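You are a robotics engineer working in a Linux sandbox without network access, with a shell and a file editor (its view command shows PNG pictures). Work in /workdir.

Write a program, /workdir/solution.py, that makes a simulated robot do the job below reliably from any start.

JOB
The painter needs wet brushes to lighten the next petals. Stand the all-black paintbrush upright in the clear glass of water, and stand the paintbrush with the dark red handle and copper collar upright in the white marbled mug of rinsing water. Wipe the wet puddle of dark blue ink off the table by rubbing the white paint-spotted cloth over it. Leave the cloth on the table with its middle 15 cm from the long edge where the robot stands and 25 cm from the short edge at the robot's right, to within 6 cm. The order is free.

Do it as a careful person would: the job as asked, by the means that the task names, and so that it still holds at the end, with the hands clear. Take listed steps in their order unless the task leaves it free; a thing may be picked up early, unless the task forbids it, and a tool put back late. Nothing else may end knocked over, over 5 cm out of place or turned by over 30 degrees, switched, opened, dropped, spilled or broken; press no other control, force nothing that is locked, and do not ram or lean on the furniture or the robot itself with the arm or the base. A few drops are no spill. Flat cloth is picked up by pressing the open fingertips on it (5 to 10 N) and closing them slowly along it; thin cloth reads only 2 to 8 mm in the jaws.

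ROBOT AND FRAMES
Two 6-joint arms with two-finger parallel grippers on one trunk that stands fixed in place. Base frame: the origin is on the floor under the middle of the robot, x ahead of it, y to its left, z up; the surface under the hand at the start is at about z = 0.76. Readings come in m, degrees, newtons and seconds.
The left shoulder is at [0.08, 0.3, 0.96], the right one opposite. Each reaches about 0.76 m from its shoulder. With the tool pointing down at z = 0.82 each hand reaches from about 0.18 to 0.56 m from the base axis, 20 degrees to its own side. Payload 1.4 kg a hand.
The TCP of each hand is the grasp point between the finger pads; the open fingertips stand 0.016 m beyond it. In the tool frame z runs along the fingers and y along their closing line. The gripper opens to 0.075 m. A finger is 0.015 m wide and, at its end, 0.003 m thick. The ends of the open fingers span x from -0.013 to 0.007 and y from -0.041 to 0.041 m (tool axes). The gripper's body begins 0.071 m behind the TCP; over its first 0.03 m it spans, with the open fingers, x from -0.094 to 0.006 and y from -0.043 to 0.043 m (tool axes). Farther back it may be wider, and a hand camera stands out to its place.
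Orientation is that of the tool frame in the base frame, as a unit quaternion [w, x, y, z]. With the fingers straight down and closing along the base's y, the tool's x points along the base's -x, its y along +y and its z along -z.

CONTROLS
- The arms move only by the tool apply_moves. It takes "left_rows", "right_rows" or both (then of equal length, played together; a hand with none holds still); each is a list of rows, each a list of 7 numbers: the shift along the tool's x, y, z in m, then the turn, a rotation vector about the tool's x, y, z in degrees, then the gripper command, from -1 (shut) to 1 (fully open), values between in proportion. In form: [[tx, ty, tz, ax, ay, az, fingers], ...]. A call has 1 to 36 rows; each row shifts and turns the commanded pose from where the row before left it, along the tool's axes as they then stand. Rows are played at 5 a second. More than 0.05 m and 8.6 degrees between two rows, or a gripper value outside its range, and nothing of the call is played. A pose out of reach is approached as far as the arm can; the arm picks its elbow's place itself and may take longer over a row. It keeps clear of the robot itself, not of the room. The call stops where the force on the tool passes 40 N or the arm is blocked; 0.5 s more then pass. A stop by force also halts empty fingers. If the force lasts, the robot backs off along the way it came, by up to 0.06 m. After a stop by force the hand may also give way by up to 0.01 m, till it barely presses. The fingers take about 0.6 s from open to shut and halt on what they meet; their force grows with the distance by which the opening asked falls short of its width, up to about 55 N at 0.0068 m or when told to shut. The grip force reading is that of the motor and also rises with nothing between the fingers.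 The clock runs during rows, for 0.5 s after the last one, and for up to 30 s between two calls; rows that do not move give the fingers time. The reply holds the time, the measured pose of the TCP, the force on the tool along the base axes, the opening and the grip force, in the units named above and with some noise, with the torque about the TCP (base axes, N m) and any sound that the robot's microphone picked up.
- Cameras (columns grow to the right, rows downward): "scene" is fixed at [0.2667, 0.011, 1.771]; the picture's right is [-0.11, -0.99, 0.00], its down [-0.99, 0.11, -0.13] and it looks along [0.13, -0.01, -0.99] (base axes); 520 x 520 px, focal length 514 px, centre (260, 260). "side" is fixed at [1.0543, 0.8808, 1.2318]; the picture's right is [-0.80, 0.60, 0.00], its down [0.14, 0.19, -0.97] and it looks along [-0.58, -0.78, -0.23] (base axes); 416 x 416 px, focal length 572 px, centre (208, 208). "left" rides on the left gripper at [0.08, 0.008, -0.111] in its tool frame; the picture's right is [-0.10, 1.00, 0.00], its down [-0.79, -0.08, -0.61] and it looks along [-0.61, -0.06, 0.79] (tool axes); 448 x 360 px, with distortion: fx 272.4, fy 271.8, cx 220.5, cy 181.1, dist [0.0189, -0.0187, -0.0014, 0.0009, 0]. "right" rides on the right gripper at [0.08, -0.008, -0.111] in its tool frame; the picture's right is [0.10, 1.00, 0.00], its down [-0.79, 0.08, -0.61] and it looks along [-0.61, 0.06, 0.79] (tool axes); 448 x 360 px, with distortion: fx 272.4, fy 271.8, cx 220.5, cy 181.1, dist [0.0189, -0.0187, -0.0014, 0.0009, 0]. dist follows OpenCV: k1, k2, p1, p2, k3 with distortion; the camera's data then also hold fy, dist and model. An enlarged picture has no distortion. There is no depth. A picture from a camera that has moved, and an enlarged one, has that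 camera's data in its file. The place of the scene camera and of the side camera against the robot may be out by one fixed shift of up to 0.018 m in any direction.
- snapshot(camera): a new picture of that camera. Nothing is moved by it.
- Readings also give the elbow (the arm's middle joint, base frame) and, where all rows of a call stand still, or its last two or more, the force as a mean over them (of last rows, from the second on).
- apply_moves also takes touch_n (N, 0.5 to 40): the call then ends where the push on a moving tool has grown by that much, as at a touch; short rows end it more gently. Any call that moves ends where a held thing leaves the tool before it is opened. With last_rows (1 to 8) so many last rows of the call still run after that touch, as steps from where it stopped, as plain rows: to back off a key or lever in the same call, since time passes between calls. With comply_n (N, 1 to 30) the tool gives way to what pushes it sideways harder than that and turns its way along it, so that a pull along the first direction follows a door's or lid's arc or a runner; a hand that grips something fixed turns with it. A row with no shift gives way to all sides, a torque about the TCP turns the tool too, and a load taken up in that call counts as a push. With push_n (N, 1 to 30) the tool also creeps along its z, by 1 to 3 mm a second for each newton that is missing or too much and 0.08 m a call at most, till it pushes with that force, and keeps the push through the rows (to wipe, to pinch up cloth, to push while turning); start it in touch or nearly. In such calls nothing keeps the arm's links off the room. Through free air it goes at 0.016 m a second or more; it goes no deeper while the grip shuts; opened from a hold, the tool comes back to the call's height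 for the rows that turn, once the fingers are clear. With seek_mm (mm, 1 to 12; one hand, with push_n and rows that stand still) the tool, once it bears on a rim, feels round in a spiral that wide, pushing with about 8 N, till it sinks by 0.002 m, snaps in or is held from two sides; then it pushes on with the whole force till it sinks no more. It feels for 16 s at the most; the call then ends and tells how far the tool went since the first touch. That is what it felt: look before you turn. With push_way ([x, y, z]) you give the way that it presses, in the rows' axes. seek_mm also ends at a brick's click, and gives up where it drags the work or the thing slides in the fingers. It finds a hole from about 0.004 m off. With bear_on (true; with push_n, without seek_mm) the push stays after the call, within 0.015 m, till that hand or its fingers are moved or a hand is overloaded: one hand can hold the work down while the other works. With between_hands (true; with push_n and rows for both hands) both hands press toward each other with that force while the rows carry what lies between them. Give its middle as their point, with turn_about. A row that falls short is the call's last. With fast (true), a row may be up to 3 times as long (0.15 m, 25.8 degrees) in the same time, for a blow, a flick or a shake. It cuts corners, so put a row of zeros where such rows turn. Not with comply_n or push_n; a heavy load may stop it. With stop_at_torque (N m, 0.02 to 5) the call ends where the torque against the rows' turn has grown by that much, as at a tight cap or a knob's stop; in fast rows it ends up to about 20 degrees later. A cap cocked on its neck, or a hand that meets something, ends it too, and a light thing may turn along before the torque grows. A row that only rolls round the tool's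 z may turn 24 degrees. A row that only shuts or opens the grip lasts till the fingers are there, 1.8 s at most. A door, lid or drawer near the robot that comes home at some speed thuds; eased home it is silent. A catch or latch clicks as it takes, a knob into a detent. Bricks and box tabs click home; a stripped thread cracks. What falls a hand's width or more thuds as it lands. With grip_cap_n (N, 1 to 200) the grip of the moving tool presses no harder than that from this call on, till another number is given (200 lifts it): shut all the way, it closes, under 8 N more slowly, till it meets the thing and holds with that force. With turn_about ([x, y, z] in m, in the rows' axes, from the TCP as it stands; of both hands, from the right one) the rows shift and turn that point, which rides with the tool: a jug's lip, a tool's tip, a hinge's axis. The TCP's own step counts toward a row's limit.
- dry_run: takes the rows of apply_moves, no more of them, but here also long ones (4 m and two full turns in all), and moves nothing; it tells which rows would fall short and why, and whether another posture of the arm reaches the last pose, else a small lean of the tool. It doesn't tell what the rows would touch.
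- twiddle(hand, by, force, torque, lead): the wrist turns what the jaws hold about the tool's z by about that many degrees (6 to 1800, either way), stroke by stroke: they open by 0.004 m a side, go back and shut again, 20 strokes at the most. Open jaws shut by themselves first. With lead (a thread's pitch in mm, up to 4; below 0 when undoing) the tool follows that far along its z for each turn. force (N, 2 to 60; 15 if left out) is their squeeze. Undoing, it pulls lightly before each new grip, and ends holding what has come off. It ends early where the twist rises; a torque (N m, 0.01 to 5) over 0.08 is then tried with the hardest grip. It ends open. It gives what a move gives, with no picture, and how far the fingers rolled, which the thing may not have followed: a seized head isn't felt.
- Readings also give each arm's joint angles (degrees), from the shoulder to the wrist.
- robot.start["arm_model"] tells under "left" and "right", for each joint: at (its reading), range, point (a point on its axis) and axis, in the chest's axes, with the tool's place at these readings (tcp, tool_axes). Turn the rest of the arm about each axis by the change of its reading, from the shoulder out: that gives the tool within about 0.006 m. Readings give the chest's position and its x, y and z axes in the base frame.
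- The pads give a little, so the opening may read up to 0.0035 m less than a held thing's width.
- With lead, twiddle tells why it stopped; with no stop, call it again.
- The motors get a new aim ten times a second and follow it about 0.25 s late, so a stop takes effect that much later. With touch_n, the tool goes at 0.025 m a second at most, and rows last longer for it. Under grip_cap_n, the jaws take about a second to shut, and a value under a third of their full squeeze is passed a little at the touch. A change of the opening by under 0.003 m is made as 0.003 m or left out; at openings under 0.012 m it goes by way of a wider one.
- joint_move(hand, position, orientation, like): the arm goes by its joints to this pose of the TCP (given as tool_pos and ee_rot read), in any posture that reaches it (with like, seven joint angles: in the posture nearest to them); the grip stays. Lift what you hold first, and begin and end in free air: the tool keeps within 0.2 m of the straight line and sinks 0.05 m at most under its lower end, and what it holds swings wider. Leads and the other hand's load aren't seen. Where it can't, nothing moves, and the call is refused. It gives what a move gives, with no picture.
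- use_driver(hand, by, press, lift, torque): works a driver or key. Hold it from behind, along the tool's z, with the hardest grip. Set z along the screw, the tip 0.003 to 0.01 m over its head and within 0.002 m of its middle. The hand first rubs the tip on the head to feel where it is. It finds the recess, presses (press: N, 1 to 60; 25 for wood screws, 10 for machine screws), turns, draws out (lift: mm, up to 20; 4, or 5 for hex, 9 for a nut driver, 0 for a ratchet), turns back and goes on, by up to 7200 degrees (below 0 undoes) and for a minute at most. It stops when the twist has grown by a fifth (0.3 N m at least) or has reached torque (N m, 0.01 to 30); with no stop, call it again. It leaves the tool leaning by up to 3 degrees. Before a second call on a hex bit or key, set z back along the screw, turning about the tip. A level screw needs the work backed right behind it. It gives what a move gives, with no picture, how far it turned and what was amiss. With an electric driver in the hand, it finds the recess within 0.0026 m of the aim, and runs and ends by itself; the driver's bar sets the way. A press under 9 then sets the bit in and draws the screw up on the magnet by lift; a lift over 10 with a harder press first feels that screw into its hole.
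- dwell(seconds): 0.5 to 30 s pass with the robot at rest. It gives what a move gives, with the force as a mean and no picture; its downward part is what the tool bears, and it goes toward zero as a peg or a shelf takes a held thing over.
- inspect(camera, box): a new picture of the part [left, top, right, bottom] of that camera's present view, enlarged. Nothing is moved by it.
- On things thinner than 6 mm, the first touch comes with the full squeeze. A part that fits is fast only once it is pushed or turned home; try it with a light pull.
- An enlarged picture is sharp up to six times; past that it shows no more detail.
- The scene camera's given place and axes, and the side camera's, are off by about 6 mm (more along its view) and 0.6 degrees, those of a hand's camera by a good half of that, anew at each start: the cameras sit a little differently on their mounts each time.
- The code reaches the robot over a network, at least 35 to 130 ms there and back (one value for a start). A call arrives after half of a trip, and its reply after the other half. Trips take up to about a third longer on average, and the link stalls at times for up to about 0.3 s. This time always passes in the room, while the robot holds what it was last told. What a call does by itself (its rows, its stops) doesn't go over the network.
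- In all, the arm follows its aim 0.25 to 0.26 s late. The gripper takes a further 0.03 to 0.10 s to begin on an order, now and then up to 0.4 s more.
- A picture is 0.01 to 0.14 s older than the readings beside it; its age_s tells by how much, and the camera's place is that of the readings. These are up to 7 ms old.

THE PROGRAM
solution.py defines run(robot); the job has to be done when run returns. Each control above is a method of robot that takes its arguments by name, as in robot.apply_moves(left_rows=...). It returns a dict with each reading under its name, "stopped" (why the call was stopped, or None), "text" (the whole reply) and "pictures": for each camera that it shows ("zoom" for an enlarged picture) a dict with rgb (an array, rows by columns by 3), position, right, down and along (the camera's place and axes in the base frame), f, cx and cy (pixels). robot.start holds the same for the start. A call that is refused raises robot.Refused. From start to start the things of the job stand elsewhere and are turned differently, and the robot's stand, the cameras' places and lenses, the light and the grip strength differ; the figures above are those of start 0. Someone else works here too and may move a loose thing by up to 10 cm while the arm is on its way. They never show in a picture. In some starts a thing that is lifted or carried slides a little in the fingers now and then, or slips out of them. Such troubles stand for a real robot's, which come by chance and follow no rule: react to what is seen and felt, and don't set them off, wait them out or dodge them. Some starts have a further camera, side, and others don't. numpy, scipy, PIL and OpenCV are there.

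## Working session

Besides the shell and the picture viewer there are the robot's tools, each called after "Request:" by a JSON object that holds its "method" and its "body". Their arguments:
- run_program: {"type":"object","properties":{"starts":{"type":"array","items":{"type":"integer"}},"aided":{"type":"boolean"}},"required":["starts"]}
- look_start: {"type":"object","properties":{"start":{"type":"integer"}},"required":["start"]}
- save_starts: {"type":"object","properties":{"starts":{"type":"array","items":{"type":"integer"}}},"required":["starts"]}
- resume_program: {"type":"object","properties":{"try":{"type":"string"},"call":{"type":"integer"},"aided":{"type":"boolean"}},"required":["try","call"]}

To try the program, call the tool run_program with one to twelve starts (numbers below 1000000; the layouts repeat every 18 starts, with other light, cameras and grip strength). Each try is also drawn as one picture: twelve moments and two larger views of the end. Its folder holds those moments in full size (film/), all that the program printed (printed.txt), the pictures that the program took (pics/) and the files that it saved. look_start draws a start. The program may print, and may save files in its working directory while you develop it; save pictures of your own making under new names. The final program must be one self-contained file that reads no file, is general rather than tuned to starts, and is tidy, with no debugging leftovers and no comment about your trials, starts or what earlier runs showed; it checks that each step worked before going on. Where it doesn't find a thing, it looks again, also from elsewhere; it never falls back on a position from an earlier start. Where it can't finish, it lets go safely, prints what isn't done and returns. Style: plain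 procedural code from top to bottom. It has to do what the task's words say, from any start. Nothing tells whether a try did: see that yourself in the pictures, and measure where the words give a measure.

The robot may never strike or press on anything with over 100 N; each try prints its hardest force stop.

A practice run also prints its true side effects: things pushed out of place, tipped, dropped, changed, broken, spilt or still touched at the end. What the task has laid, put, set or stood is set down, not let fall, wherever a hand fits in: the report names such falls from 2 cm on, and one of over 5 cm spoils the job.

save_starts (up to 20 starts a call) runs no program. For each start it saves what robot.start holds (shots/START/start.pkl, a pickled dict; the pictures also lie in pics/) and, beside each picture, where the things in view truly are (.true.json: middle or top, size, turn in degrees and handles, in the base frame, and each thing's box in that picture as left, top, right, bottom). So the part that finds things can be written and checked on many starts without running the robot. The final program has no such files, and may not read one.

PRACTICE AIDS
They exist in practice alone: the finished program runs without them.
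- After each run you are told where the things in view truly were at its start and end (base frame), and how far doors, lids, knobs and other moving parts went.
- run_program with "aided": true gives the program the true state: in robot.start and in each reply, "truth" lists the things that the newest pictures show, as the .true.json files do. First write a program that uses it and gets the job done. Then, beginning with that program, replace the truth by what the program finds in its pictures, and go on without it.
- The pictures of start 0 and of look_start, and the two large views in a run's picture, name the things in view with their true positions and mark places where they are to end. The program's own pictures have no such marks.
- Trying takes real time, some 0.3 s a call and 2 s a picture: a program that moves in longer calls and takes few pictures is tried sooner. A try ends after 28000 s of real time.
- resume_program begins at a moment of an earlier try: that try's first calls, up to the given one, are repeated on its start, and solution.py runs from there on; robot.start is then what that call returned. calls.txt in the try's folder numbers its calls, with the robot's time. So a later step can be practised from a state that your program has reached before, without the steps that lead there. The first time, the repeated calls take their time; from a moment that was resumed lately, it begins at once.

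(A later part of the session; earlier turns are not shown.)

```bash
cd /workdir && ls && wc -l src/*.py && cat src/a_head.py src/c_move.py
```

```text
build.py
devlib.py
exp1.py
exp2.py
exp3.py
exp4.py
feas.py
geo.py
kin.py
mont.py
pics
runs
shots
slide.py
solution.py
src
start0
summ.py
test_plan.py
test_see.py
tmp
tools_montage.py
tools_truth.py
view_rect.py
vlog.py
   90 src/a_head.py
  376 src/b_see.py
  262 src/c_move.py
  463 src/d_job.py
   35 src/z_dev.py
 1226 total
"""Stand two paintbrushes in their cups, wipe up the ink and leave the cloth at its place."""
import itertools

import cv2
import numpy as np
from scipy import ndimage
from scipy.spatial.transform import Rotation

AHEAD, LEFT, UP = np.eye(3)
TABLE = 0.76
LYING = TABLE + 0.004
MAP_STEP = 0.002

# A brush's length includes its bristles; "firm" is the part that bears on a cup's floor.
BRUSHES = {
    "red": {"length": 0.198, "firm": 0.177, "cup": "mug"},
    "black": {"length": 0.206, "firm": 0.200, "cup": "glass"},
}
# "mouth" and "bulk" are radii; "rest" is the lean, in degrees, at which the brush lies against the rim.
CUPS = {
    "mug": {"rim": TABLE + 0.095, "floor": TABLE + 0.007, "mouth": 0.035, "bulk": 0.07, "rest": 33},
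    "glass": {"rim": TABLE + 0.092, "floor": TABLE + 0.015, "mouth": 0.039, "bulk": 0.042, "rest": 40},
}
CLOTH_FROM_FRONT, CLOTH_FROM_RIGHT = 0.15, 0.25

SIDE = {"right": -1, "left": 1}
UPPER_ARM, FOREARM, WRIST, HAND_LENGTH, HAND_OFFSET = 0.264, 0.2522, 0.0738, 0.1665, 0.044
JOINT_ZERO = np.array([0, 0, 13.75, -13.75, 90, 0])
JOINT_MIN = np.array([-148, -88, 16, -88, 2, -118])
JOINT_MAX = np.array([173, 118, 175, 88, 178, 118])
PARKED = np.array([-60, 10, 90, 72, 90, 0])
# Balls (x, y, z, radius in the tool frame) that cover fingers, gripper body, wrist and hand camera.
HAND_BALLS = np.array([
    [-0.003, 0, -0.003, 0.02], [-0.02, 0.02, -0.045, 0.028], [-0.02, -0.02, -0.045, 0.028],
    [-0.02, 0.025, -0.088, 0.033], [-0.02, -0.025, -0.088, 0.033], [-0.07, 0.025, -0.088, 0.033],
    [-0.07, -0.025, -0.088, 0.033], [-0.044, 0, -0.13, 0.04], [-0.05, 0, -0.175, 0.05],
    [0.035, 0, -0.115, 0.02], [0.08, 0, -0.115, 0.025]])
PLATFORM_FRONT, PLATFORM_TOP = 0.16, 0.87
FINGERTIP = np.array([-0.003, 0, 0.0125])
# Ways to take a brush: distance from the handle's end, and how far the fingers tip toward the tool's x.
USUAL_GRASP = (0.05, 12)
GRASPS = [(from_end, pitch) for from_end in (0.05, 0.065, 0.08) for pitch in (24, 12, 0, -12, -28)]
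RELEASE_LEAN = 15

# What is known of the robot and the table at present.
now = {}


class Setback(Exception):
    """A step didn't work; it is to be tried anew after a fresh look."""


def norm(v):
    return np.linalg.norm(v, axis=-1)


def unit(v):
    return v / norm(v)[..., None]


def at_height(point, z):
    return point * [1, 1, 0] + z * UP


def turn(axis, degrees):
    vector = np.radians(degrees)[..., None] * axis
    return Rotation.from_rotvec(vector.reshape(-1, 3)).as_matrix().reshape(vector.shape + (3,))


def heading(degrees):
    a = np.radians(degrees)
    return np.stack([np.cos(a), np.sin(a), 0 * a], -1)


def bearing(v):
    return np.degrees(np.arctan2(v[..., 1], v[..., 0]))


def ramp(value, zero, one):
    return np.clip((value - zero) / (one - zero), 0, 1)


def peak(score):
    return np.unravel_index(np.argmax(score), score.shape)


def combinations(*choices):
    return np.array(list(itertools.product(*choices)), float).T




# ---------------------------------------------------------------- the arms' geometry

def shoulder(hand):
    return np.array([0.06, 0.3 * SIDE[hand], 0.96])


def arm_distance(points):
    """Level distance from the nearer shoulder."""
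    return np.min([norm((points - shoulder(hand))[..., :2]) for hand in SIDE], 0)


def joints_for(hand, P, R):
    """Joint angles for tool poses; a pose out of reach gets an elbow angle beyond its limit."""
    x, z = R[..., 0], R[..., 2]
    wrist = P - HAND_LENGTH * z - HAND_OFFSET * x - shoulder(hand)
    swing = bearing(wrist)
    out, aside = heading(swing), heading(swing + 90)
    dip = np.arctan2(-z[..., 2], (z * out).sum(-1))
    a = norm(wrist[..., :2]) - 0.02 - WRIST * np.cos(dip)
    b = wrist[..., 2] + WRIST * np.sin(dip)
    stretch = (a * a + b * b - UPPER_ARM ** 2 - FOREARM ** 2) / (2 * UPPER_ARM * FOREARM)
    bend = np.arccos(np.clip(stretch, -1, 1)) - 2 * np.maximum(stretch - 1, 0)
    rise = np.arctan2(b, a) + np.arctan2(FOREARM * np.sin(bend), UPPER_ARM + FOREARM * np.cos(bend))
    under = -out * np.sin(dip)[..., None] - UP * np.cos(dip)[..., None]
    roll = np.arctan2((x * np.cross(z, under)).sum(-1), (x * under).sum(-1))
    yaw = np.arcsin(np.clip((z * aside).sum(-1), -1, 1))
    angles = np.stack([-SIDE[hand] * np.radians(swing), np.pi / 2 - rise, bend, dip + rise - bend,
                       SIDE[hand] * yaw, -SIDE[hand] * roll], -1)
    return np.degrees(angles) + JOINT_ZERO


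def pose_at(hand, joints):
    """Tool position, tool axes, elbow, forearm's end and wrist motor for joint angles."""
    swing, tilt, bend, flex, yaw, roll = np.moveaxis(np.radians(joints - JOINT_ZERO), -1, 0)[..., None]
    out = heading(-SIDE[hand] * np.degrees(swing[..., 0]))
    elbow = shoulder(hand) + 0.02 * out + UPPER_ARM * (out * np.sin(tilt) + UP * np.cos(tilt))
    cuff = elbow + FOREARM * (out * np.sin(tilt + bend) + UP * np.cos(tilt + bend))
    dip = flex + tilt + bend - np.pi / 2
    ahead, under = out * np.cos(dip) - UP * np.sin(dip), -out * np.sin(dip) - UP * np.cos(dip)
    z = ahead * np.cos(yaw) + SIDE[hand] * np.cross(UP, out) * np.sin(yaw)
    x = under * np.cos(roll) - SIDE[hand] * np.cross(z, under) * np.sin(roll)
    P = cuff + WRIST * ahead + HAND_LENGTH * z + HAND_OFFSET * x
    return P, np.stack([x, np.cross(z, x), z], -1), elbow, cuff, cuff + WRIST * ahead - 0.07 * under


def arm_balls(hand, joints, hold=None):
    """Centres and radii of balls that cover the arm, and the brush that it holds."""
    P, R, elbow, cuff, motor = pose_at(hand, joints)
    balls = HAND_BALLS
    if hold:
        along = np.linspace(0, BRUSHES[hold["name"]]["length"], 7)[:, None]
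        balls = np.vstack([balls, np.hstack([hold["end"] + along * hold["way"], np.full((7, 1), 0.008)])])
    forearm = elbow[..., None, :] + np.linspace(0, 1, 6)[:, None] * (cuff - elbow)[..., None, :]
    on_tool = P[..., None, :] + balls[:, :3] @ np.swapaxes(R, -1, -2)
    return np.concatenate([on_tool, forearm, motor[..., None, :]], -2), np.append(balls[:, 3], np.full(7, 0.045))


def strain(hand, joints, hold=None, at_table=False):
    """A cost for coming near joint limits, the table, the robot's platform, cups and standing brushes."""
    centres, radii = arm_balls(hand, joints, hold)
    x, z = centres[..., 0], centres[..., 2]
    gaps = [np.hypot(np.maximum(x - PLATFORM_FRONT, 0), np.maximum(z - PLATFORM_TOP, 0))]
    if not at_table:
        gaps.append(z - TABLE - 0.005)
    for name, middle in now["cups"].items():
        beside = norm(centres[..., :2] - middle[:2]) - CUPS[name]["bulk"]
        above = z - middle[2]
        gaps.append(np.maximum(np.maximum(beside, above), 0.0) + 0.4 * np.maximum(np.minimum(beside, above), 0))
    for points in now["standing"].values():
        gaps += [norm(centres - point) - 0.015 for point in points]
    crowding = sum(np.maximum(0.04 - (gap - radii).min(-1), 0) ** 3 for gap in gaps) / 0.0125 ** 3
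    slack = np.minimum(joints - JOINT_MIN, JOINT_MAX - joints)
    return crowding + (np.maximum(8 - slack, 0) ** 2).sum(-1) / 4


def room_at(points):
    """Distance of places on the table from whatever stands or lies there."""
    room = cv2.distanceTransform(np.pad(now["bare"], 1).astype(np.uint8), cv2.DIST_L2, 5) * MAP_STEP
    cells = (points - work_grid(TABLE, MAP_STEP)[0, 0]) / MAP_STEP + 1
    return ndimage.map_coordinates(room, [cells[..., 0], cells[..., 1]], order=1)


def hidden(hand, joints, points):
    """Whether the arm stands between these points and the scene camera."""
    centres, radii = arm_balls(hand, joints)
    rays = unit(now["eye"] - points)
    offsets = centres[..., None, :, :] - points[..., None, :]
    return (norm(np.cross(offsets, rays[..., None, :])) < radii).any(-1)


def tool_down(x_bearing, pitch=0.0):
    """Tool axes with the fingers down, the tool's x at a bearing and the fingers tipped toward it."""
    return turn(UP, x_bearing) @ turn(LEFT, -np.asarray(pitch)) @ np.diag([1.0, -1.0, -1.0])


# ---------------------------------------------------------------- moving and looking

def tool(hand):
    w, x, y, z = now["reply"][hand + "_ee_rot"]
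    return np.array(now["reply"][hand + "_tool_pos"]), Rotation.from_quat([x, y, z, w]).as_matrix()


def posture(hand):
    return np.delete(now["reply"][hand + "_joint angles"], 2)


def opening(hand):
    return now["reply"][hand + "_grip_width"]


def play(hand, rows, **options):
    for first in range(0, len(rows), 36):
        part = [[float(value) for value in row] for row in rows[first:first + 36]]
        now["grip"][hand] = part[-1][6]
        now["reply"] = now["robot"].apply_moves(**{hand + "_rows": part}, **options)
        if now["reply"]["stopped"]:
            raise Setback(f"the {hand} arm stopped: {now['reply']['stopped']}")


def stay(hand, rows, grip=None, **options):
    """Rows that stand still; the grip may be one value or one for each row."""
    grips = np.broadcast_to(now["grip"][hand] if grip is None else grip, rows)
    play(hand, [[0, 0, 0, 0, 0, 0, value] for value in grips], **options)


def follow(hand, poses, step=0.03, grip=None, **options):
    """Straight moves from the measured pose through the given ones."""
    P, R = tool(hand)
    grip = now["grip"][hand] if grip is None else grip
    rows = []
    for next_P, next_R in poses:
        spin = Rotation.from_matrix(R.T @ next_R).as_rotvec(degrees=True)
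        count = int(max(norm(next_P - P) / step, norm(spin) / 8)) + 1
        for _ in range(count):
            rows.append([*(R.T @ (next_P - P) / count), *(spin / count), grip])
            R = R @ Rotation.from_rotvec(spin / count, degrees=True).as_matrix()
        P = next_P
    play(hand, rows, **options)


def lift_a_little(hand, height, grip=None):
    P, R = tool(hand)
    follow(hand, [(P + height * UP, R)], grip=grip)


def reach(hand, P, R, within=0.008, **options):
    """A straight move, repeated as long as the soft joints leave the tool too far off."""
    for _ in range(3):
        follow(hand, [(P, R)], **options)
        if norm(tool(hand)[0] - P) < within:
            break
    if norm(tool(hand)[0] - P) > 0.03:
        raise Setback(f"the {hand} hand didn't get to its place")


def travel(hand, goal, grip=None):
    """Go to a posture by the joints, by way of the detour that keeps best clear of everything."""
    start = posture(hand)
    chance = np.random.default_rng(0)
    detours = chance.normal(size=(500, 6)) * [25, 25, 25, 35, 15, 25] * np.linspace(0, 1, 500)[:, None]
    vias = (start + goal) / 2 + detours
    share = np.linspace(0, 1, 12)[:, None, None]
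    paths = np.concatenate([start + share * (vias - start), vias + share[1:] * (goal - vias)])
    P, R = pose_at(hand, paths)[:2]
    lengths = norm(np.diff(P, axis=0)).sum(0)
    centres, radii = arm_balls(hand, paths, now["hold"].get(hand))
    lowness = ramp((centres[..., 2] - radii).min(-1), TABLE + 0.115, TABLE + 0.07)
    cost = (strain(hand, paths, now["hold"].get(hand)) + 3 * lowness).mean(0) + lengths + norm(detours) / 100
    best = cost.argmin()
    follow(hand, zip(P[1:, best], R[1:, best]), step=0.04, grip=grip)
    if norm(tool(hand)[0] - P[-1, best]) > 0.012:
        reach(hand, P[-1, best], R[-1, best], 0.012)


def rise(hand):
    """Straight up, as far as is needed to clear a cup and the joints allow."""
    P, R = tool(hand)
    for z in np.arange(min(P[2] + 0.13, TABLE + 0.3), P[2] + 0.02, -0.02):
        joints = joints_for(hand, at_height(P, z), R)
        if np.minimum(joints - JOINT_MIN, JOINT_MAX - joints)[:5].min() > 6:
            reach(hand, at_height(P, z), R, 0.025)
            break


def park(hand):
    if np.abs(posture(hand) - PARKED).max() > 8:
        travel(hand, PARKED, grip=1)


def look(camera, around=None, half=0.0):
    """A new picture, enlarged round a point if one is given; the scene camera's place is corrected."""
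    if around is None:
        pic = now["robot"].snapshot(camera=camera)["pictures"][camera]
    else:
        whole = now["whole"][camera]
        height, width = whole["rgb"].shape[:2]
        size = min(half * whole["f"] / norm(around - whole["position"]), height / 2 - 1)
        u, v = np.clip(project(whole, around), size, [width - size, height - size])
        box = [int(u - size), int(v - size), int(u + size), int(v + size)]
        pic = now["robot"].inspect(camera=camera, box=box)["pictures"]["zoom"]
    pic = dict(pic, camera=camera)
    if camera == "scene":
        pic["position"] = pic["position"] + now["scene_shift"]
    if around is None:
        now["whole"][camera] = pic
    return pic


def without_arm(pic, hand):
    """The picture with the arm blacked out, which the finders take as unseen."""
    rgb = np.maximum(pic["rgb"], 1)
    for centre, radius in zip(*arm_balls(hand, posture(hand))):
        size = (radius + 0.008) * pic["f"] / norm(centre - pic["position"])
        cv2.circle(rgb, [int(value) for value in project(pic, centre)], int(size), (0, 0, 0), -1)
    return dict(pic, rgb=rgb)


def without_fingers(pic, hand):
    """A hand camera's picture with its own open gripper blacked out."""
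    rgb = np.maximum(pic["rgb"], 1)
    height, width = rgb.shape[:2]
    P, R = tool(hand)
    for side, border in ((-1, 0), (1, width)):
        u, v = project(pic, P + R @ [0.004, 0.033 * side, 0.023])
        corners = [(u, v), (u + 20 * side, v), (border, v + height / 4), (border, height), (u, height)]
        cv2.fillPoly(rgb, [np.array(corners, np.int32)], (0, 0, 0))
    rgb[int(0.72 * height):] = 0
    return dict(pic, rgb=rgb)


def look_down_at(spot, height):
    """A picture of a spot on the table from the camera of the hand that gets there more easily."""
    yaws, backs = combinations(range(0, 360, 20), (0, 0.05, 0.1))
    R = tool_down(yaws)
    P = at_height(spot, TABLE + height) + (backs + 0.3 * height - 0.03)[:, None] * R[..., 0]
    options = []
    for hand in SIDE:
        joints = joints_for(hand, P, R)
        cost = strain(hand, joints) + 40 * backs + np.abs(joints[:, 5]) / 100 + 3 * (hand == "left")
        options.append((cost.min(), hand, joints[cost.argmin()]))
    cost, hand, joints = min(options, key=lambda option: option[0])
    if cost > 40:
        return None
    park("left" if hand == "right" else "right")
    travel(hand, joints, grip=1)
    return without_fingers(look(hand), hand)


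def search(finder, *details):
    """What a finder makes of the scene picture, else of a new one, else of the hand cameras' views."""
    found = finder(now["whole"]["scene"], *details)
    if found is None:
        found = finder(look("scene", np.array([0.45, -0.1, TABLE]), 0.4), *details)
    for y in (-0.4, -0.1, 0.2):
        pic = look_down_at(np.array([0.42, y, TABLE]), 0.22) if found is None else None
        if pic:
            found = finder(pic, *details)
    for hand in SIDE:
        park(hand)
    return found
```

```bash
cd /workdir && cat src/d_job.py
```

```text
# ---------------------------------------------------------------- the table as a whole

def shaft_of(name, end, way):
    return end + np.linspace(0, BRUSHES[name]["length"], 21)[:, None] * way


def find_lying_brush(pic, name):
    """The handle's end and direction of the brush, if it lies on the table and doesn't come out of a cup."""
    mouths = [along_view(pic, now["cups"][BRUSHES[other]["cup"]], LYING * UP) for other in now["released"]]
    for middle, way in dark_lines(pic, 6):
        brush = read_brush(look(pic["camera"], middle, 0.16), middle, way)
        if brush and brush[0] == name and all(norm(shaft_of(*brush) - mouth).min() > 0.04 for mouth in mouths):
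            return brush[1:]
    return None


def find_brush_in_cup(pic, name):
    cup = BRUSHES[name]["cup"]
    if cup not in now["cups"]:
        return None
    close = look(pic["camera"], now["cups"][cup], 0.15)
    rim = find_cup(close, cup, now["cups"][cup])
    return None if rim is None else find_standing_brush(close, name, rim)


def move_cup(name, rim):
    """Note where a cup stands now; a brush in it goes along."""
    for brush in now["standing"]:
        if BRUSHES[brush]["cup"] == name:
            now["standing"][brush] += rim - now["cups"][name]
    now["cups"][name] = rim


def survey():
    """With both arms out of the way, see where the cups stand and where the table is bare."""
    for hand in SIDE:
        park(hand)
    pic = look("scene")
    for hand in SIDE:
        pic = without_arm(pic, hand)
    now["whole"]["scene"], now["eye"], now["bare"] = pic, pic["position"], bare_table(pic)
    for name in CUPS:
        rim = search(find_cup, name)
        if rim is not None:
            move_cup(name, rim)


def locate_puddle():
    """Find the puddle, and line the scene camera up with the hand by it."""
    puddle = search(find_puddle)
    if puddle is None:
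        raise Setback("the puddle isn't found")
    pic = look_down_at(puddle.mean(0), 0.07)
    near = pic and find_puddle(pic)
    if near is not None and norm(near.mean(0) - puddle.mean(0)) < 0.05:
        now["scene_shift"] = near.mean(0) - puddle.mean(0)
        DEBUG("shift", now["scene_shift"], len(puddle), len(near))
    now["puddle"] = puddle + now["scene_shift"]
    now["keep_free"].append(now["puddle"].mean(0))


def locate_cloth_place():
    """Measure the cloth's place off the table's front and right edges."""
    inside = np.array([0.42, -0.2, TABLE])
    front, right = search(find_edge, inside, -AHEAD), search(find_edge, inside, -LEFT)
    DEBUG("edges", front, right)
    if front is None or right is None:
        raise Setback("the table's edges aren't found")
    normals = np.array([front[1][:2], right[1][:2]])
    distances = [front[0] @ front[1] - CLOTH_FROM_FRONT, right[0] @ right[1] - CLOTH_FROM_RIGHT]
    now["cloth_place"] = np.append(np.linalg.solve(normals, distances), TABLE)
    now["keep_free"].append(now["cloth_place"])
    DEBUG("place", now["cloth_place"])


# ---------------------------------------------------------------- brushes

def plan_grasp(hand, ends, ways, grasp=USUAL_GRASP, backward=False):
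    """Cost and tool axes of the cheapest turn of the hand for taking each lying brush.

    The bristles point along the tool's x, as standing the brush up needs, or backward along it.
    """
    from_end, pitch = grasp
    skews = np.arange(-18, 19, 3)
    R = tool_down(bearing(ways)[:, None] + skews + 180 * backward, pitch)
    P = (ends + from_end * ways)[:, None] - R @ FINGERTIP
    cost = (skews / 5) ** 2 + abs(pitch - USUAL_GRASP[1]) / 4 + 100 * (from_end - USUAL_GRASP[0])
    cost = cost + strain(hand, joints_for(hand, P, R), at_table=True)
    cost += strain(hand, joints_for(hand, P - 0.09 * R[..., 2], R))
    return cost.min(1), R[np.arange(len(R)), cost.argmin(1)]


def hold_of(name, R, way, from_end):
    """How the brush lies in the tool frame once the jaws have lined it up."""
    level = unit(at_height(R[:, 0], 0))
    inside = R.T @ level * np.sign(level @ way)
    return {"name": name, "end": FINGERTIP - from_end * inside, "way": inside}


def plan_standing(hand, hold):
    """Cheapest way to stand the held brush up: (cost, tool axes, bristles' place for a last look)."""
    brush = BRUSHES[hold["name"]]
    cup, rim = CUPS[brush["cup"]], now["cups"][brush["cup"]]
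    swings, sides = combinations(range(-75, 76, 15), (-110, -90, -65, -35, 0, 35, 65, 90, 110))
    facing = bearing(rim - shoulder(hand)) + swings
    upright = np.array([np.cross(hold["way"], [0, -1, 0]), [0, 1, 0], -hold["way"]]) * [[-1], [1], [1]]
    R = turn(heading(facing + sides + 90), RELEASE_LEAN) @ turn(UP, facing) @ upright
    axis, foot = -R @ hold["way"], R @ (hold["end"] + brush["firm"] * hold["way"])
    deep = at_height(rim, cup["floor"]) - 0.045 * at_height(axis, 0) - foot
    joints = joints_for(hand, deep, R)
    cost = strain(hand, joints) + strain(hand, joints_for(hand, deep - 0.07 * R[..., 2], R))
    cost += 2 * strain(hand, joints_for(hand, rim + 0.04 * UP - foot, R))
    cost += 6 * hidden(hand, joints, rim + cup["mouth"] * heading(np.arange(0, 360, 30.0))).mean(-1)
    cost += np.abs(swings) / 40 + np.abs(np.abs(sides) - 90) / 60

    rest = np.radians(cup["rest"])
    for stray in (-40, 0, 40):
        resting = heading(facing + sides + stray) * np.sin(rest) + UP * np.cos(rest)
        top = at_height(rim + 0.12 * at_height(resting, 0) / np.sin(rest), TABLE)
        cost += ramp(norm(np.cross(resting, unit(now["eye"] - rim))), 0.5, 0.2)
        for other in [middle for middle in now["cups"].values() if middle is not rim] + now["keep_free"]:
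            cost += 3 * ramp(norm(top - at_height(other, TABLE)), 0.2, 0.05)

    bearings, distances = combinations(range(0, 360, 30), (0.085, 0.12, 0.16))
    spots = rim + 0.035 * UP + distances[:, None] * heading(bearings)
    joints = joints_for(hand, spots - foot[:, None], R[:, None])
    shaft = spots[:, None] + np.array([-0.02, 0.02, 0.06])[:, None] * axis[:, None, None]
    slant = norm(np.cross(axis[:, None], unit(now["eye"] - spots)))
    behind = room_at(along_view(now["whole"]["scene"], shaft, TABLE * UP)).min(-1)
    view = 10 * hidden(hand, joints, shaft).mean(-1) + 15 * ramp(slant, 0.5, 0.15) + 12 * ramp(behind, 0.035, 0)
    view += 6 * hidden(hand, joints, rim + cup["mouth"] * heading(np.arange(0, 360, 60.0))).mean(-1)
    view += strain(hand, joints, hold) + 15 * distances
    pose, spot = peak(-(cost[:, None] + view))
    DEBUG("standing plan", hand, cost[pose], view[pose, spot], swings[pose], sides[pose], bearings[spot], distances[spot], slant[pose, spot], behind[pose, spot])
    return cost[pose] + view[pose, spot], R[pose], spots[spot]


def plan_pick(name, end, way):
    """Cheapest way to take the brush: (cost, hand, tool axes, grip's distance from the end, what follows)."""
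    grasps = []
    for hand, grasp, backward in itertools.product(SIDE, GRASPS, (False, True)):
        (cost,), (R,) = plan_grasp(hand, end[None], way[None], grasp, backward)
        grasps.append((cost + 4 * (hand == "left"), hand, R, grasp[0], backward))
    grasps.sort(key=lambda option: option[0])
    best = (grasps[0][0] + 45, *grasps[0][1:4], lay_brush_down)
    for cost, hand, R, from_end, backward in grasps:
        if cost < best[0] and not backward:
            cost += plan_standing(hand, hold_of(name, R, way, from_end))[0]
            if cost < best[0]:
                best = (cost, hand, R, from_end, put_in_cup)
    DEBUG("pick plan", name, end, bearing(way), grasps[0][0], best[0], best[1], bearing(best[2][:, 0]), np.degrees(np.arcsin(best[2][2, 0])), best[3], best[4].__name__)
    return best


def pick_brush(hand, name, end, way, R, from_end):
    """Come down on the handle, guided by the hand camera, and lift the brush."""
    def above(height):
        return end + from_end * way - R @ FINGERTIP - height * R[:, 2]

    travel(hand, joints_for(hand, above(0.09), R), grip=1)
    for within in (0.028, 0.012):
        handle = find_handle(look(hand), end, way, within)
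        if handle is None:
            raise Setback(f"the {name} brush isn't where it was seen")
        end, way = handle
        reach(hand, above(0.025), R, 0.006, grip=0)
    stay(hand, 14, push_n=3)
    stay(hand, 8, grip=-1, grip_cap_n=6)
    stay(hand, 3, grip_cap_n=30)
    if not 0.002 < opening(hand) < 0.013:
        raise Setback(f"the jaws didn't close on the {name} brush")
    P, closed = tool(hand)
    now["hold"][hand] = hold_of(name, R, way, (P + closed @ FINGERTIP - end) @ way)
    DEBUG("hold", now["hold"][hand], opening(hand))
    reach(hand, P - 0.12 * R[:, 2], R, 0.025)
    check_hold(hand)
    offsets = work_grid(LYING, MAP_STEP) - (end + 0.1 * way)
    now["bare"] |= (np.abs(offsets @ way) < 0.12) & (np.abs(offsets @ np.cross(UP, way)) < 0.018)


def check_hold(hand):
    if opening(hand) < 0.002:
        raise Setback("the brush slipped out of the fingers")


def lay_brush_down(hand):
    """Lay the held brush on bare table, so that it is easy to take up for standing."""
    hold = now["hold"][hand]
    xs, ys, yaws = combinations(np.arange(0.24, 0.43, 0.03), np.arange(-0.24, 0.25, 0.04), range(-180, 180, 20))
    ends, ways = np.stack([xs, ys, LYING + 0 * xs], -1), heading(yaws)
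    stretches = ends[:, None] + np.linspace(0, 0.2, 9)[:, None] * ways[:, None]
    room = room_at(stretches).min(-1)
    pitch = np.degrees(np.arctan(hold["way"][2] / hold["way"][0]))
    R = tool_down(yaws + 180 * (hold["way"][0] < 0), pitch)
    P = ends - R @ hold["end"]
    cost = strain(hand, joints_for(hand, P, R), hold, at_table=True) + 60 * ramp(room, 0.04, 0)
    cost += 10 * norm(P - tool(hand)[0])
    for other in now["keep_free"]:
        cost += 30 * ramp(norm(stretches - other).min(-1), 0.14, 0.08)
    best = np.argsort(cost)[:300]
    best = best[np.argmin(cost[best] + np.minimum(plan_grasp("right", ends[best], ways[best])[0], 40))]
    DEBUG("lay", ends[best], yaws[best], cost[best])
    P, R = P[best], R[best]
    travel(hand, joints_for(hand, P - 0.07 * R[:, 2], R))
    reach(hand, P - 0.02 * R[:, 2], R)
    stay(hand, 12, push_n=2)
    stay(hand, 3, grip=0)
    del now["hold"][hand]
    reach(hand, P - 0.09 * R[:, 2], R, 0.025)


def lower_into_cup(hand):
    """Measure the held brush beside its cup and lower it in; False if the cup turns out to be moved."""
    hold = now["hold"][hand]
    brush = BRUSHES[hold["name"]]
    name, planned = brush["cup"], now["cups"][brush["cup"]]
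    _, R, spot = plan_standing(hand, hold)
    foot, tip = (hold["end"] + brush[part] * hold["way"] for part in ("firm", "length"))
    travel(hand, joints_for(hand, spot - R @ foot, R))
    check_hold(hand)
    pic = look("scene", (spot + 2 * planned) / 3, 0.2)
    before = without_arm(pic, hand)
    rim = find_cup(before, name, planned, 0.125)
    DEBUG("cup", None if rim is None else rim - planned)
    if rim is None:
        raise Setback(f"the {name} isn't where it was seen")
    move_cup(name, rim)
    if norm(rim - planned) > 0.025:
        return False
    P, axes = tool(hand)
    expected = np.array([P + axes @ FINGERTIP, P + axes @ tip])
    seen = find_held_brush(pic, *expected)
    if seen is None:
        raise Setback(f"the {hold['name']} brush isn't seen in the hand")
    grip_off, tip_off = seen - expected
    DEBUG("offsets", grip_off, tip_off)

    hover = rim + 0.03 * UP - R @ tip - tip_off
    deep = at_height(rim, CUPS[name]["floor"] + 0.02) + 0.045 * at_height(R @ hold["way"], 0) - R @ foot
    deep -= 0.65 * tip_off + 0.35 * grip_off
    follow(hand, [(at_height(P, hover[2]), R)])
    for place, step in ((hover, 0.02), (deep, 0.012)):
        reach(hand, place, R, 0.006, step=step)
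        check_hold(hand)
        if not still_there(before, without_arm(look("scene", rim, 0.1), hand), rim, 0.05):
            reach(hand, hover + 0.01 * UP, R, 0.015)
            return False
    return True


def put_in_cup(hand):
    """Lower the held brush to its cup's floor and let it lean against the rim."""
    hold = now["hold"][hand]
    if not any(lower_into_cup(hand) for _ in range(3)):
        raise Setback(f"the {hold['name']} brush didn't get into its cup")
    R = tool(hand)[1]
    stay(hand, 16, push_n=1.5, push_way=[float(value) for value in R.T @ -UP])
    # Take the push off the soft joints, or the hand would sink onto the rim as it opens.
    touch = tool(hand)[0][2]
    for _ in range(6):
        if tool(hand)[0][2] < touch + 0.001:
            lift_a_little(hand, 0.007)
    stay(hand, 1, grip=-0.55)
    for grip in (-0.3, 0, 0.4, 0.8):
        lift_a_little(hand, 0.004, grip)
    del now["hold"][hand]
    cup = BRUSHES[hold["name"]]["cup"]
    lean = unit(at_height(-R @ hold["way"], 0))
    resting = lean * np.tan(np.radians(CUPS[cup]["rest"])) + UP
    now["standing"][hold["name"]] = now["cups"][cup] + CUPS[cup]["mouth"] * lean + np.outer([0.02, 0.04, 0.06], resting)
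    now["released"].add(hold["name"])
    P = tool(hand)[0]
    follow(hand, [(P - 0.07 * R[:, 2], R), (P - 0.1 * R[:, 2] + 0.1 * UP, R)], step=0.02)


def stand_brush(name):
    """Bring the brush into its cup, or first to a better place if no hand can do that from where it lies."""
    if BRUSHES[name]["cup"] not in now["cups"]:
        raise Setback(f"the {BRUSHES[name]['cup']} isn't found")
    brush = search(find_lying_brush, name)
    if brush is None:
        raise Setback(f"the {name} brush isn't found")
    end, way = brush
    cost, hand, R, from_end, put = plan_pick(name, end, way)
    if cost > 110:
        raise Setback(f"the {name} brush lies out of reach")
    pick_brush(hand, name, end, way, R, from_end)
    put(hand)


def brush_stands(name):
    """Whether the released brush is seen in its cup, and not on the table."""
    if name not in now["released"]:
        return False
    pic = now["whole"]["scene"]
    now["standing"].pop(name, None)
    if find_lying_brush(pic, name) is not None:
        now["released"].discard(name)
        return False
    points = search(find_brush_in_cup, name)
    if points is not None:
        now["standing"][name] = points
    return points is not None


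# ---------------------------------------------------------------- cloth

def rubbing_strokes(ink, start):
    """Back-and-forth strokes over the ink that come from the start's side and end there."""
    middle = ink.mean(0)
    way = unit(at_height(middle - start, 0))
    across = np.cross(UP, way)
    length, width = np.abs((ink - middle) @ way).max() + 0.02, np.abs((ink - middle) @ across).max() * 0.6
    return [middle + along * length * way + lane * width * across for lane in (0, 1, -1, 0) for along in (-1, 1, -1)]


def use_cloth(ink=None):
    """Pinch the cloth at its middle, rub it over the ink if there is any, and leave it at its place."""
    cloth = search(find_cloth)
    if cloth is None:
        raise Setback("the cloth isn't found")
    place = cloth if now["cloth_place"] is None else now["cloth_place"]
    strokes = [] if ink is None else rubbing_strokes(ink, cloth)
    z = TABLE + 0.018
    corners = at_height(np.array([cloth, *strokes, place]), z)
    path = np.linspace(corners[:-1], corners[1:], 5).reshape(-1, 1, 3)
    yaws = np.arange(0, 360, 15.0)
    options = []
    for hand in SIDE:
        joints = joints_for(hand, path, tool_down(yaws))
        cost = strain(hand, joints, at_table=True).max(0) + 2 * np.abs(np.sin(np.radians(yaws))) + 3 * (hand == "left")
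        options.append((cost.min(), hand, tool_down(yaws[cost.argmin()])))
    cost, hand, R = min(options, key=lambda option: option[0])
    DEBUG("cloth", cloth, hand, cost, bearing(R[:, 0]))
    if cost > 60:
        raise Setback("the cloth can't be used from where it lies")

    before = look("scene", cloth, 0.16)
    travel(hand, joints_for(hand, corners[0] + 0.11 * UP, R), grip=1)
    reach(hand, corners[0] + 0.025 * UP, R)
    if not still_there(before, without_arm(look("scene", cloth, 0.16), hand), cloth, 0.11):
        raise Setback("the cloth isn't where it was seen")
    stay(hand, 12, push_n=6)
    stay(hand, 14, grip=np.linspace(0.85, -1.15, 14).clip(-1), push_n=6, grip_cap_n=200)
    DEBUG("pinch", opening(hand))
    if opening(hand) < 0.0015:
        raise Setback("the jaws didn't get the cloth")
    reach(hand, at_height(tool(hand)[0], z + 0.015), R, 0.01)
    if strokes:
        reach(hand, corners[1] + 0.012 * UP, R, 0.012, step=0.015)
        stay(hand, 6, push_n=4)
        height = tool(hand)[0][2]
        follow(hand, [(at_height(point, height), R) for point in strokes[1:]], step=0.01, push_n=4)
        reach(hand, at_height(tool(hand)[0], z + 0.015), R, 0.015)
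    reach(hand, corners[-1] + 0.01 * UP, R, 0.01, step=0.015)
    if opening(hand) < 0.0015:
        raise Setback("the cloth slipped out of the fingers")
    follow(hand, [(corners[-1] + 0.003 * UP, R)])
    now["cloth"] = place
    stay(hand, 5, grip=np.linspace(-0.6, 1, 5))
    rise(hand)


def remaining_ink():
    return ink_left(look("scene", now["puddle"].mean(0), 0.11), now["puddle"])


def cloth_lies_right():
    cloth = search(find_cloth)
    DEBUG("cloth check", None if cloth is None else cloth - now["cloth_place"])
    return cloth is not None and norm(cloth - now["cloth_place"]) < 0.03


# ---------------------------------------------------------------- the job

JOBS = {
    "puddle": "finding the puddle",
    "cloth_place": "finding the cloth's place",
    "red": "standing the red brush in the mug",
    "ink": "wiping the ink off the table",
    "cloth": "leaving the cloth at its place",
    "black": "standing the black brush in the glass",
}
NEEDS = {"ink": "puddle", "cloth": "cloth_place"}
MOST_TRIES = 6


def recover():
    """Get clear of whatever the hands were at, lay down a brush that is still held, and park the arms."""
    now["reply"] = now["robot"].dwell(seconds=0.5)
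    for hand in SIDE:
        if np.abs(posture(hand) - PARKED).max() > 8:
            if hand not in now["hold"] or opening(hand) < 0.002:
                now["hold"].pop(hand, None)
                stay(hand, 3, grip=max(now["grip"][hand], 0.3))
            rise(hand)
            if hand in now["hold"]:
                lay_brush_down(hand)
            park(hand)


def is_done(job):
    if job in BRUSHES:
        return brush_stands(job)
    if job == "ink":
        return now["puddle"] is not None and len(remaining_ink()) == 0
    if job == "cloth":
        return now["cloth_place"] is not None and cloth_lies_right()
    return now[job] is not None


def do(job):
    if job == "puddle":
        locate_puddle()
    elif job == "cloth_place":
        locate_cloth_place()
    elif job in BRUSHES:
        stand_brush(job)
    else:
        use_cloth(now["puddle"] if job == "ink" else None)


def in_cloths_way(name):
    brush = find_lying_brush(now["whole"]["scene"], name)
    return brush is not None and any(norm(shaft_of(name, *brush) - place).min() < 0.135 for place in now["keep_free"])


def next_job(done, tries):
    """The first part that is still to be done; when none is, the finished ones are looked at once more."""
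    for job in sorted(JOBS, key=lambda job: job in done):
        if is_done(job):
            done.add(job)
            continue
        done.discard(job)
        if tries[job] >= MOST_TRIES or (job in NEEDS and NEEDS[job] not in done):
            continue
        if job in NEEDS and tries["black"] < MOST_TRIES and in_cloths_way("black"):
            return "black"
        return job
    return None


def run(robot):
    now.update(robot=robot, reply=robot.start, grip={"right": 1, "left": 1}, hold={}, whole={}, cups={}, standing={},
               released=set(), keep_free=[], scene_shift=np.zeros(3), puddle=None, cloth=None, cloth_place=None)
    tries, done = dict.fromkeys(JOBS, 0), set()
    for _ in range(MOST_TRIES * len(JOBS) + 10):
        try:
            recover()
            survey()
            job = next_job(done, tries)
            if job is None:
                break
            tries[job] += 1
            DEBUG("JOB", job)
            do(job)
        except (Setback, robot.Refused) as trouble:
            print(trouble)
    for job in JOBS:
        if job not in done:
            print("Not done:", JOBS[job])
```

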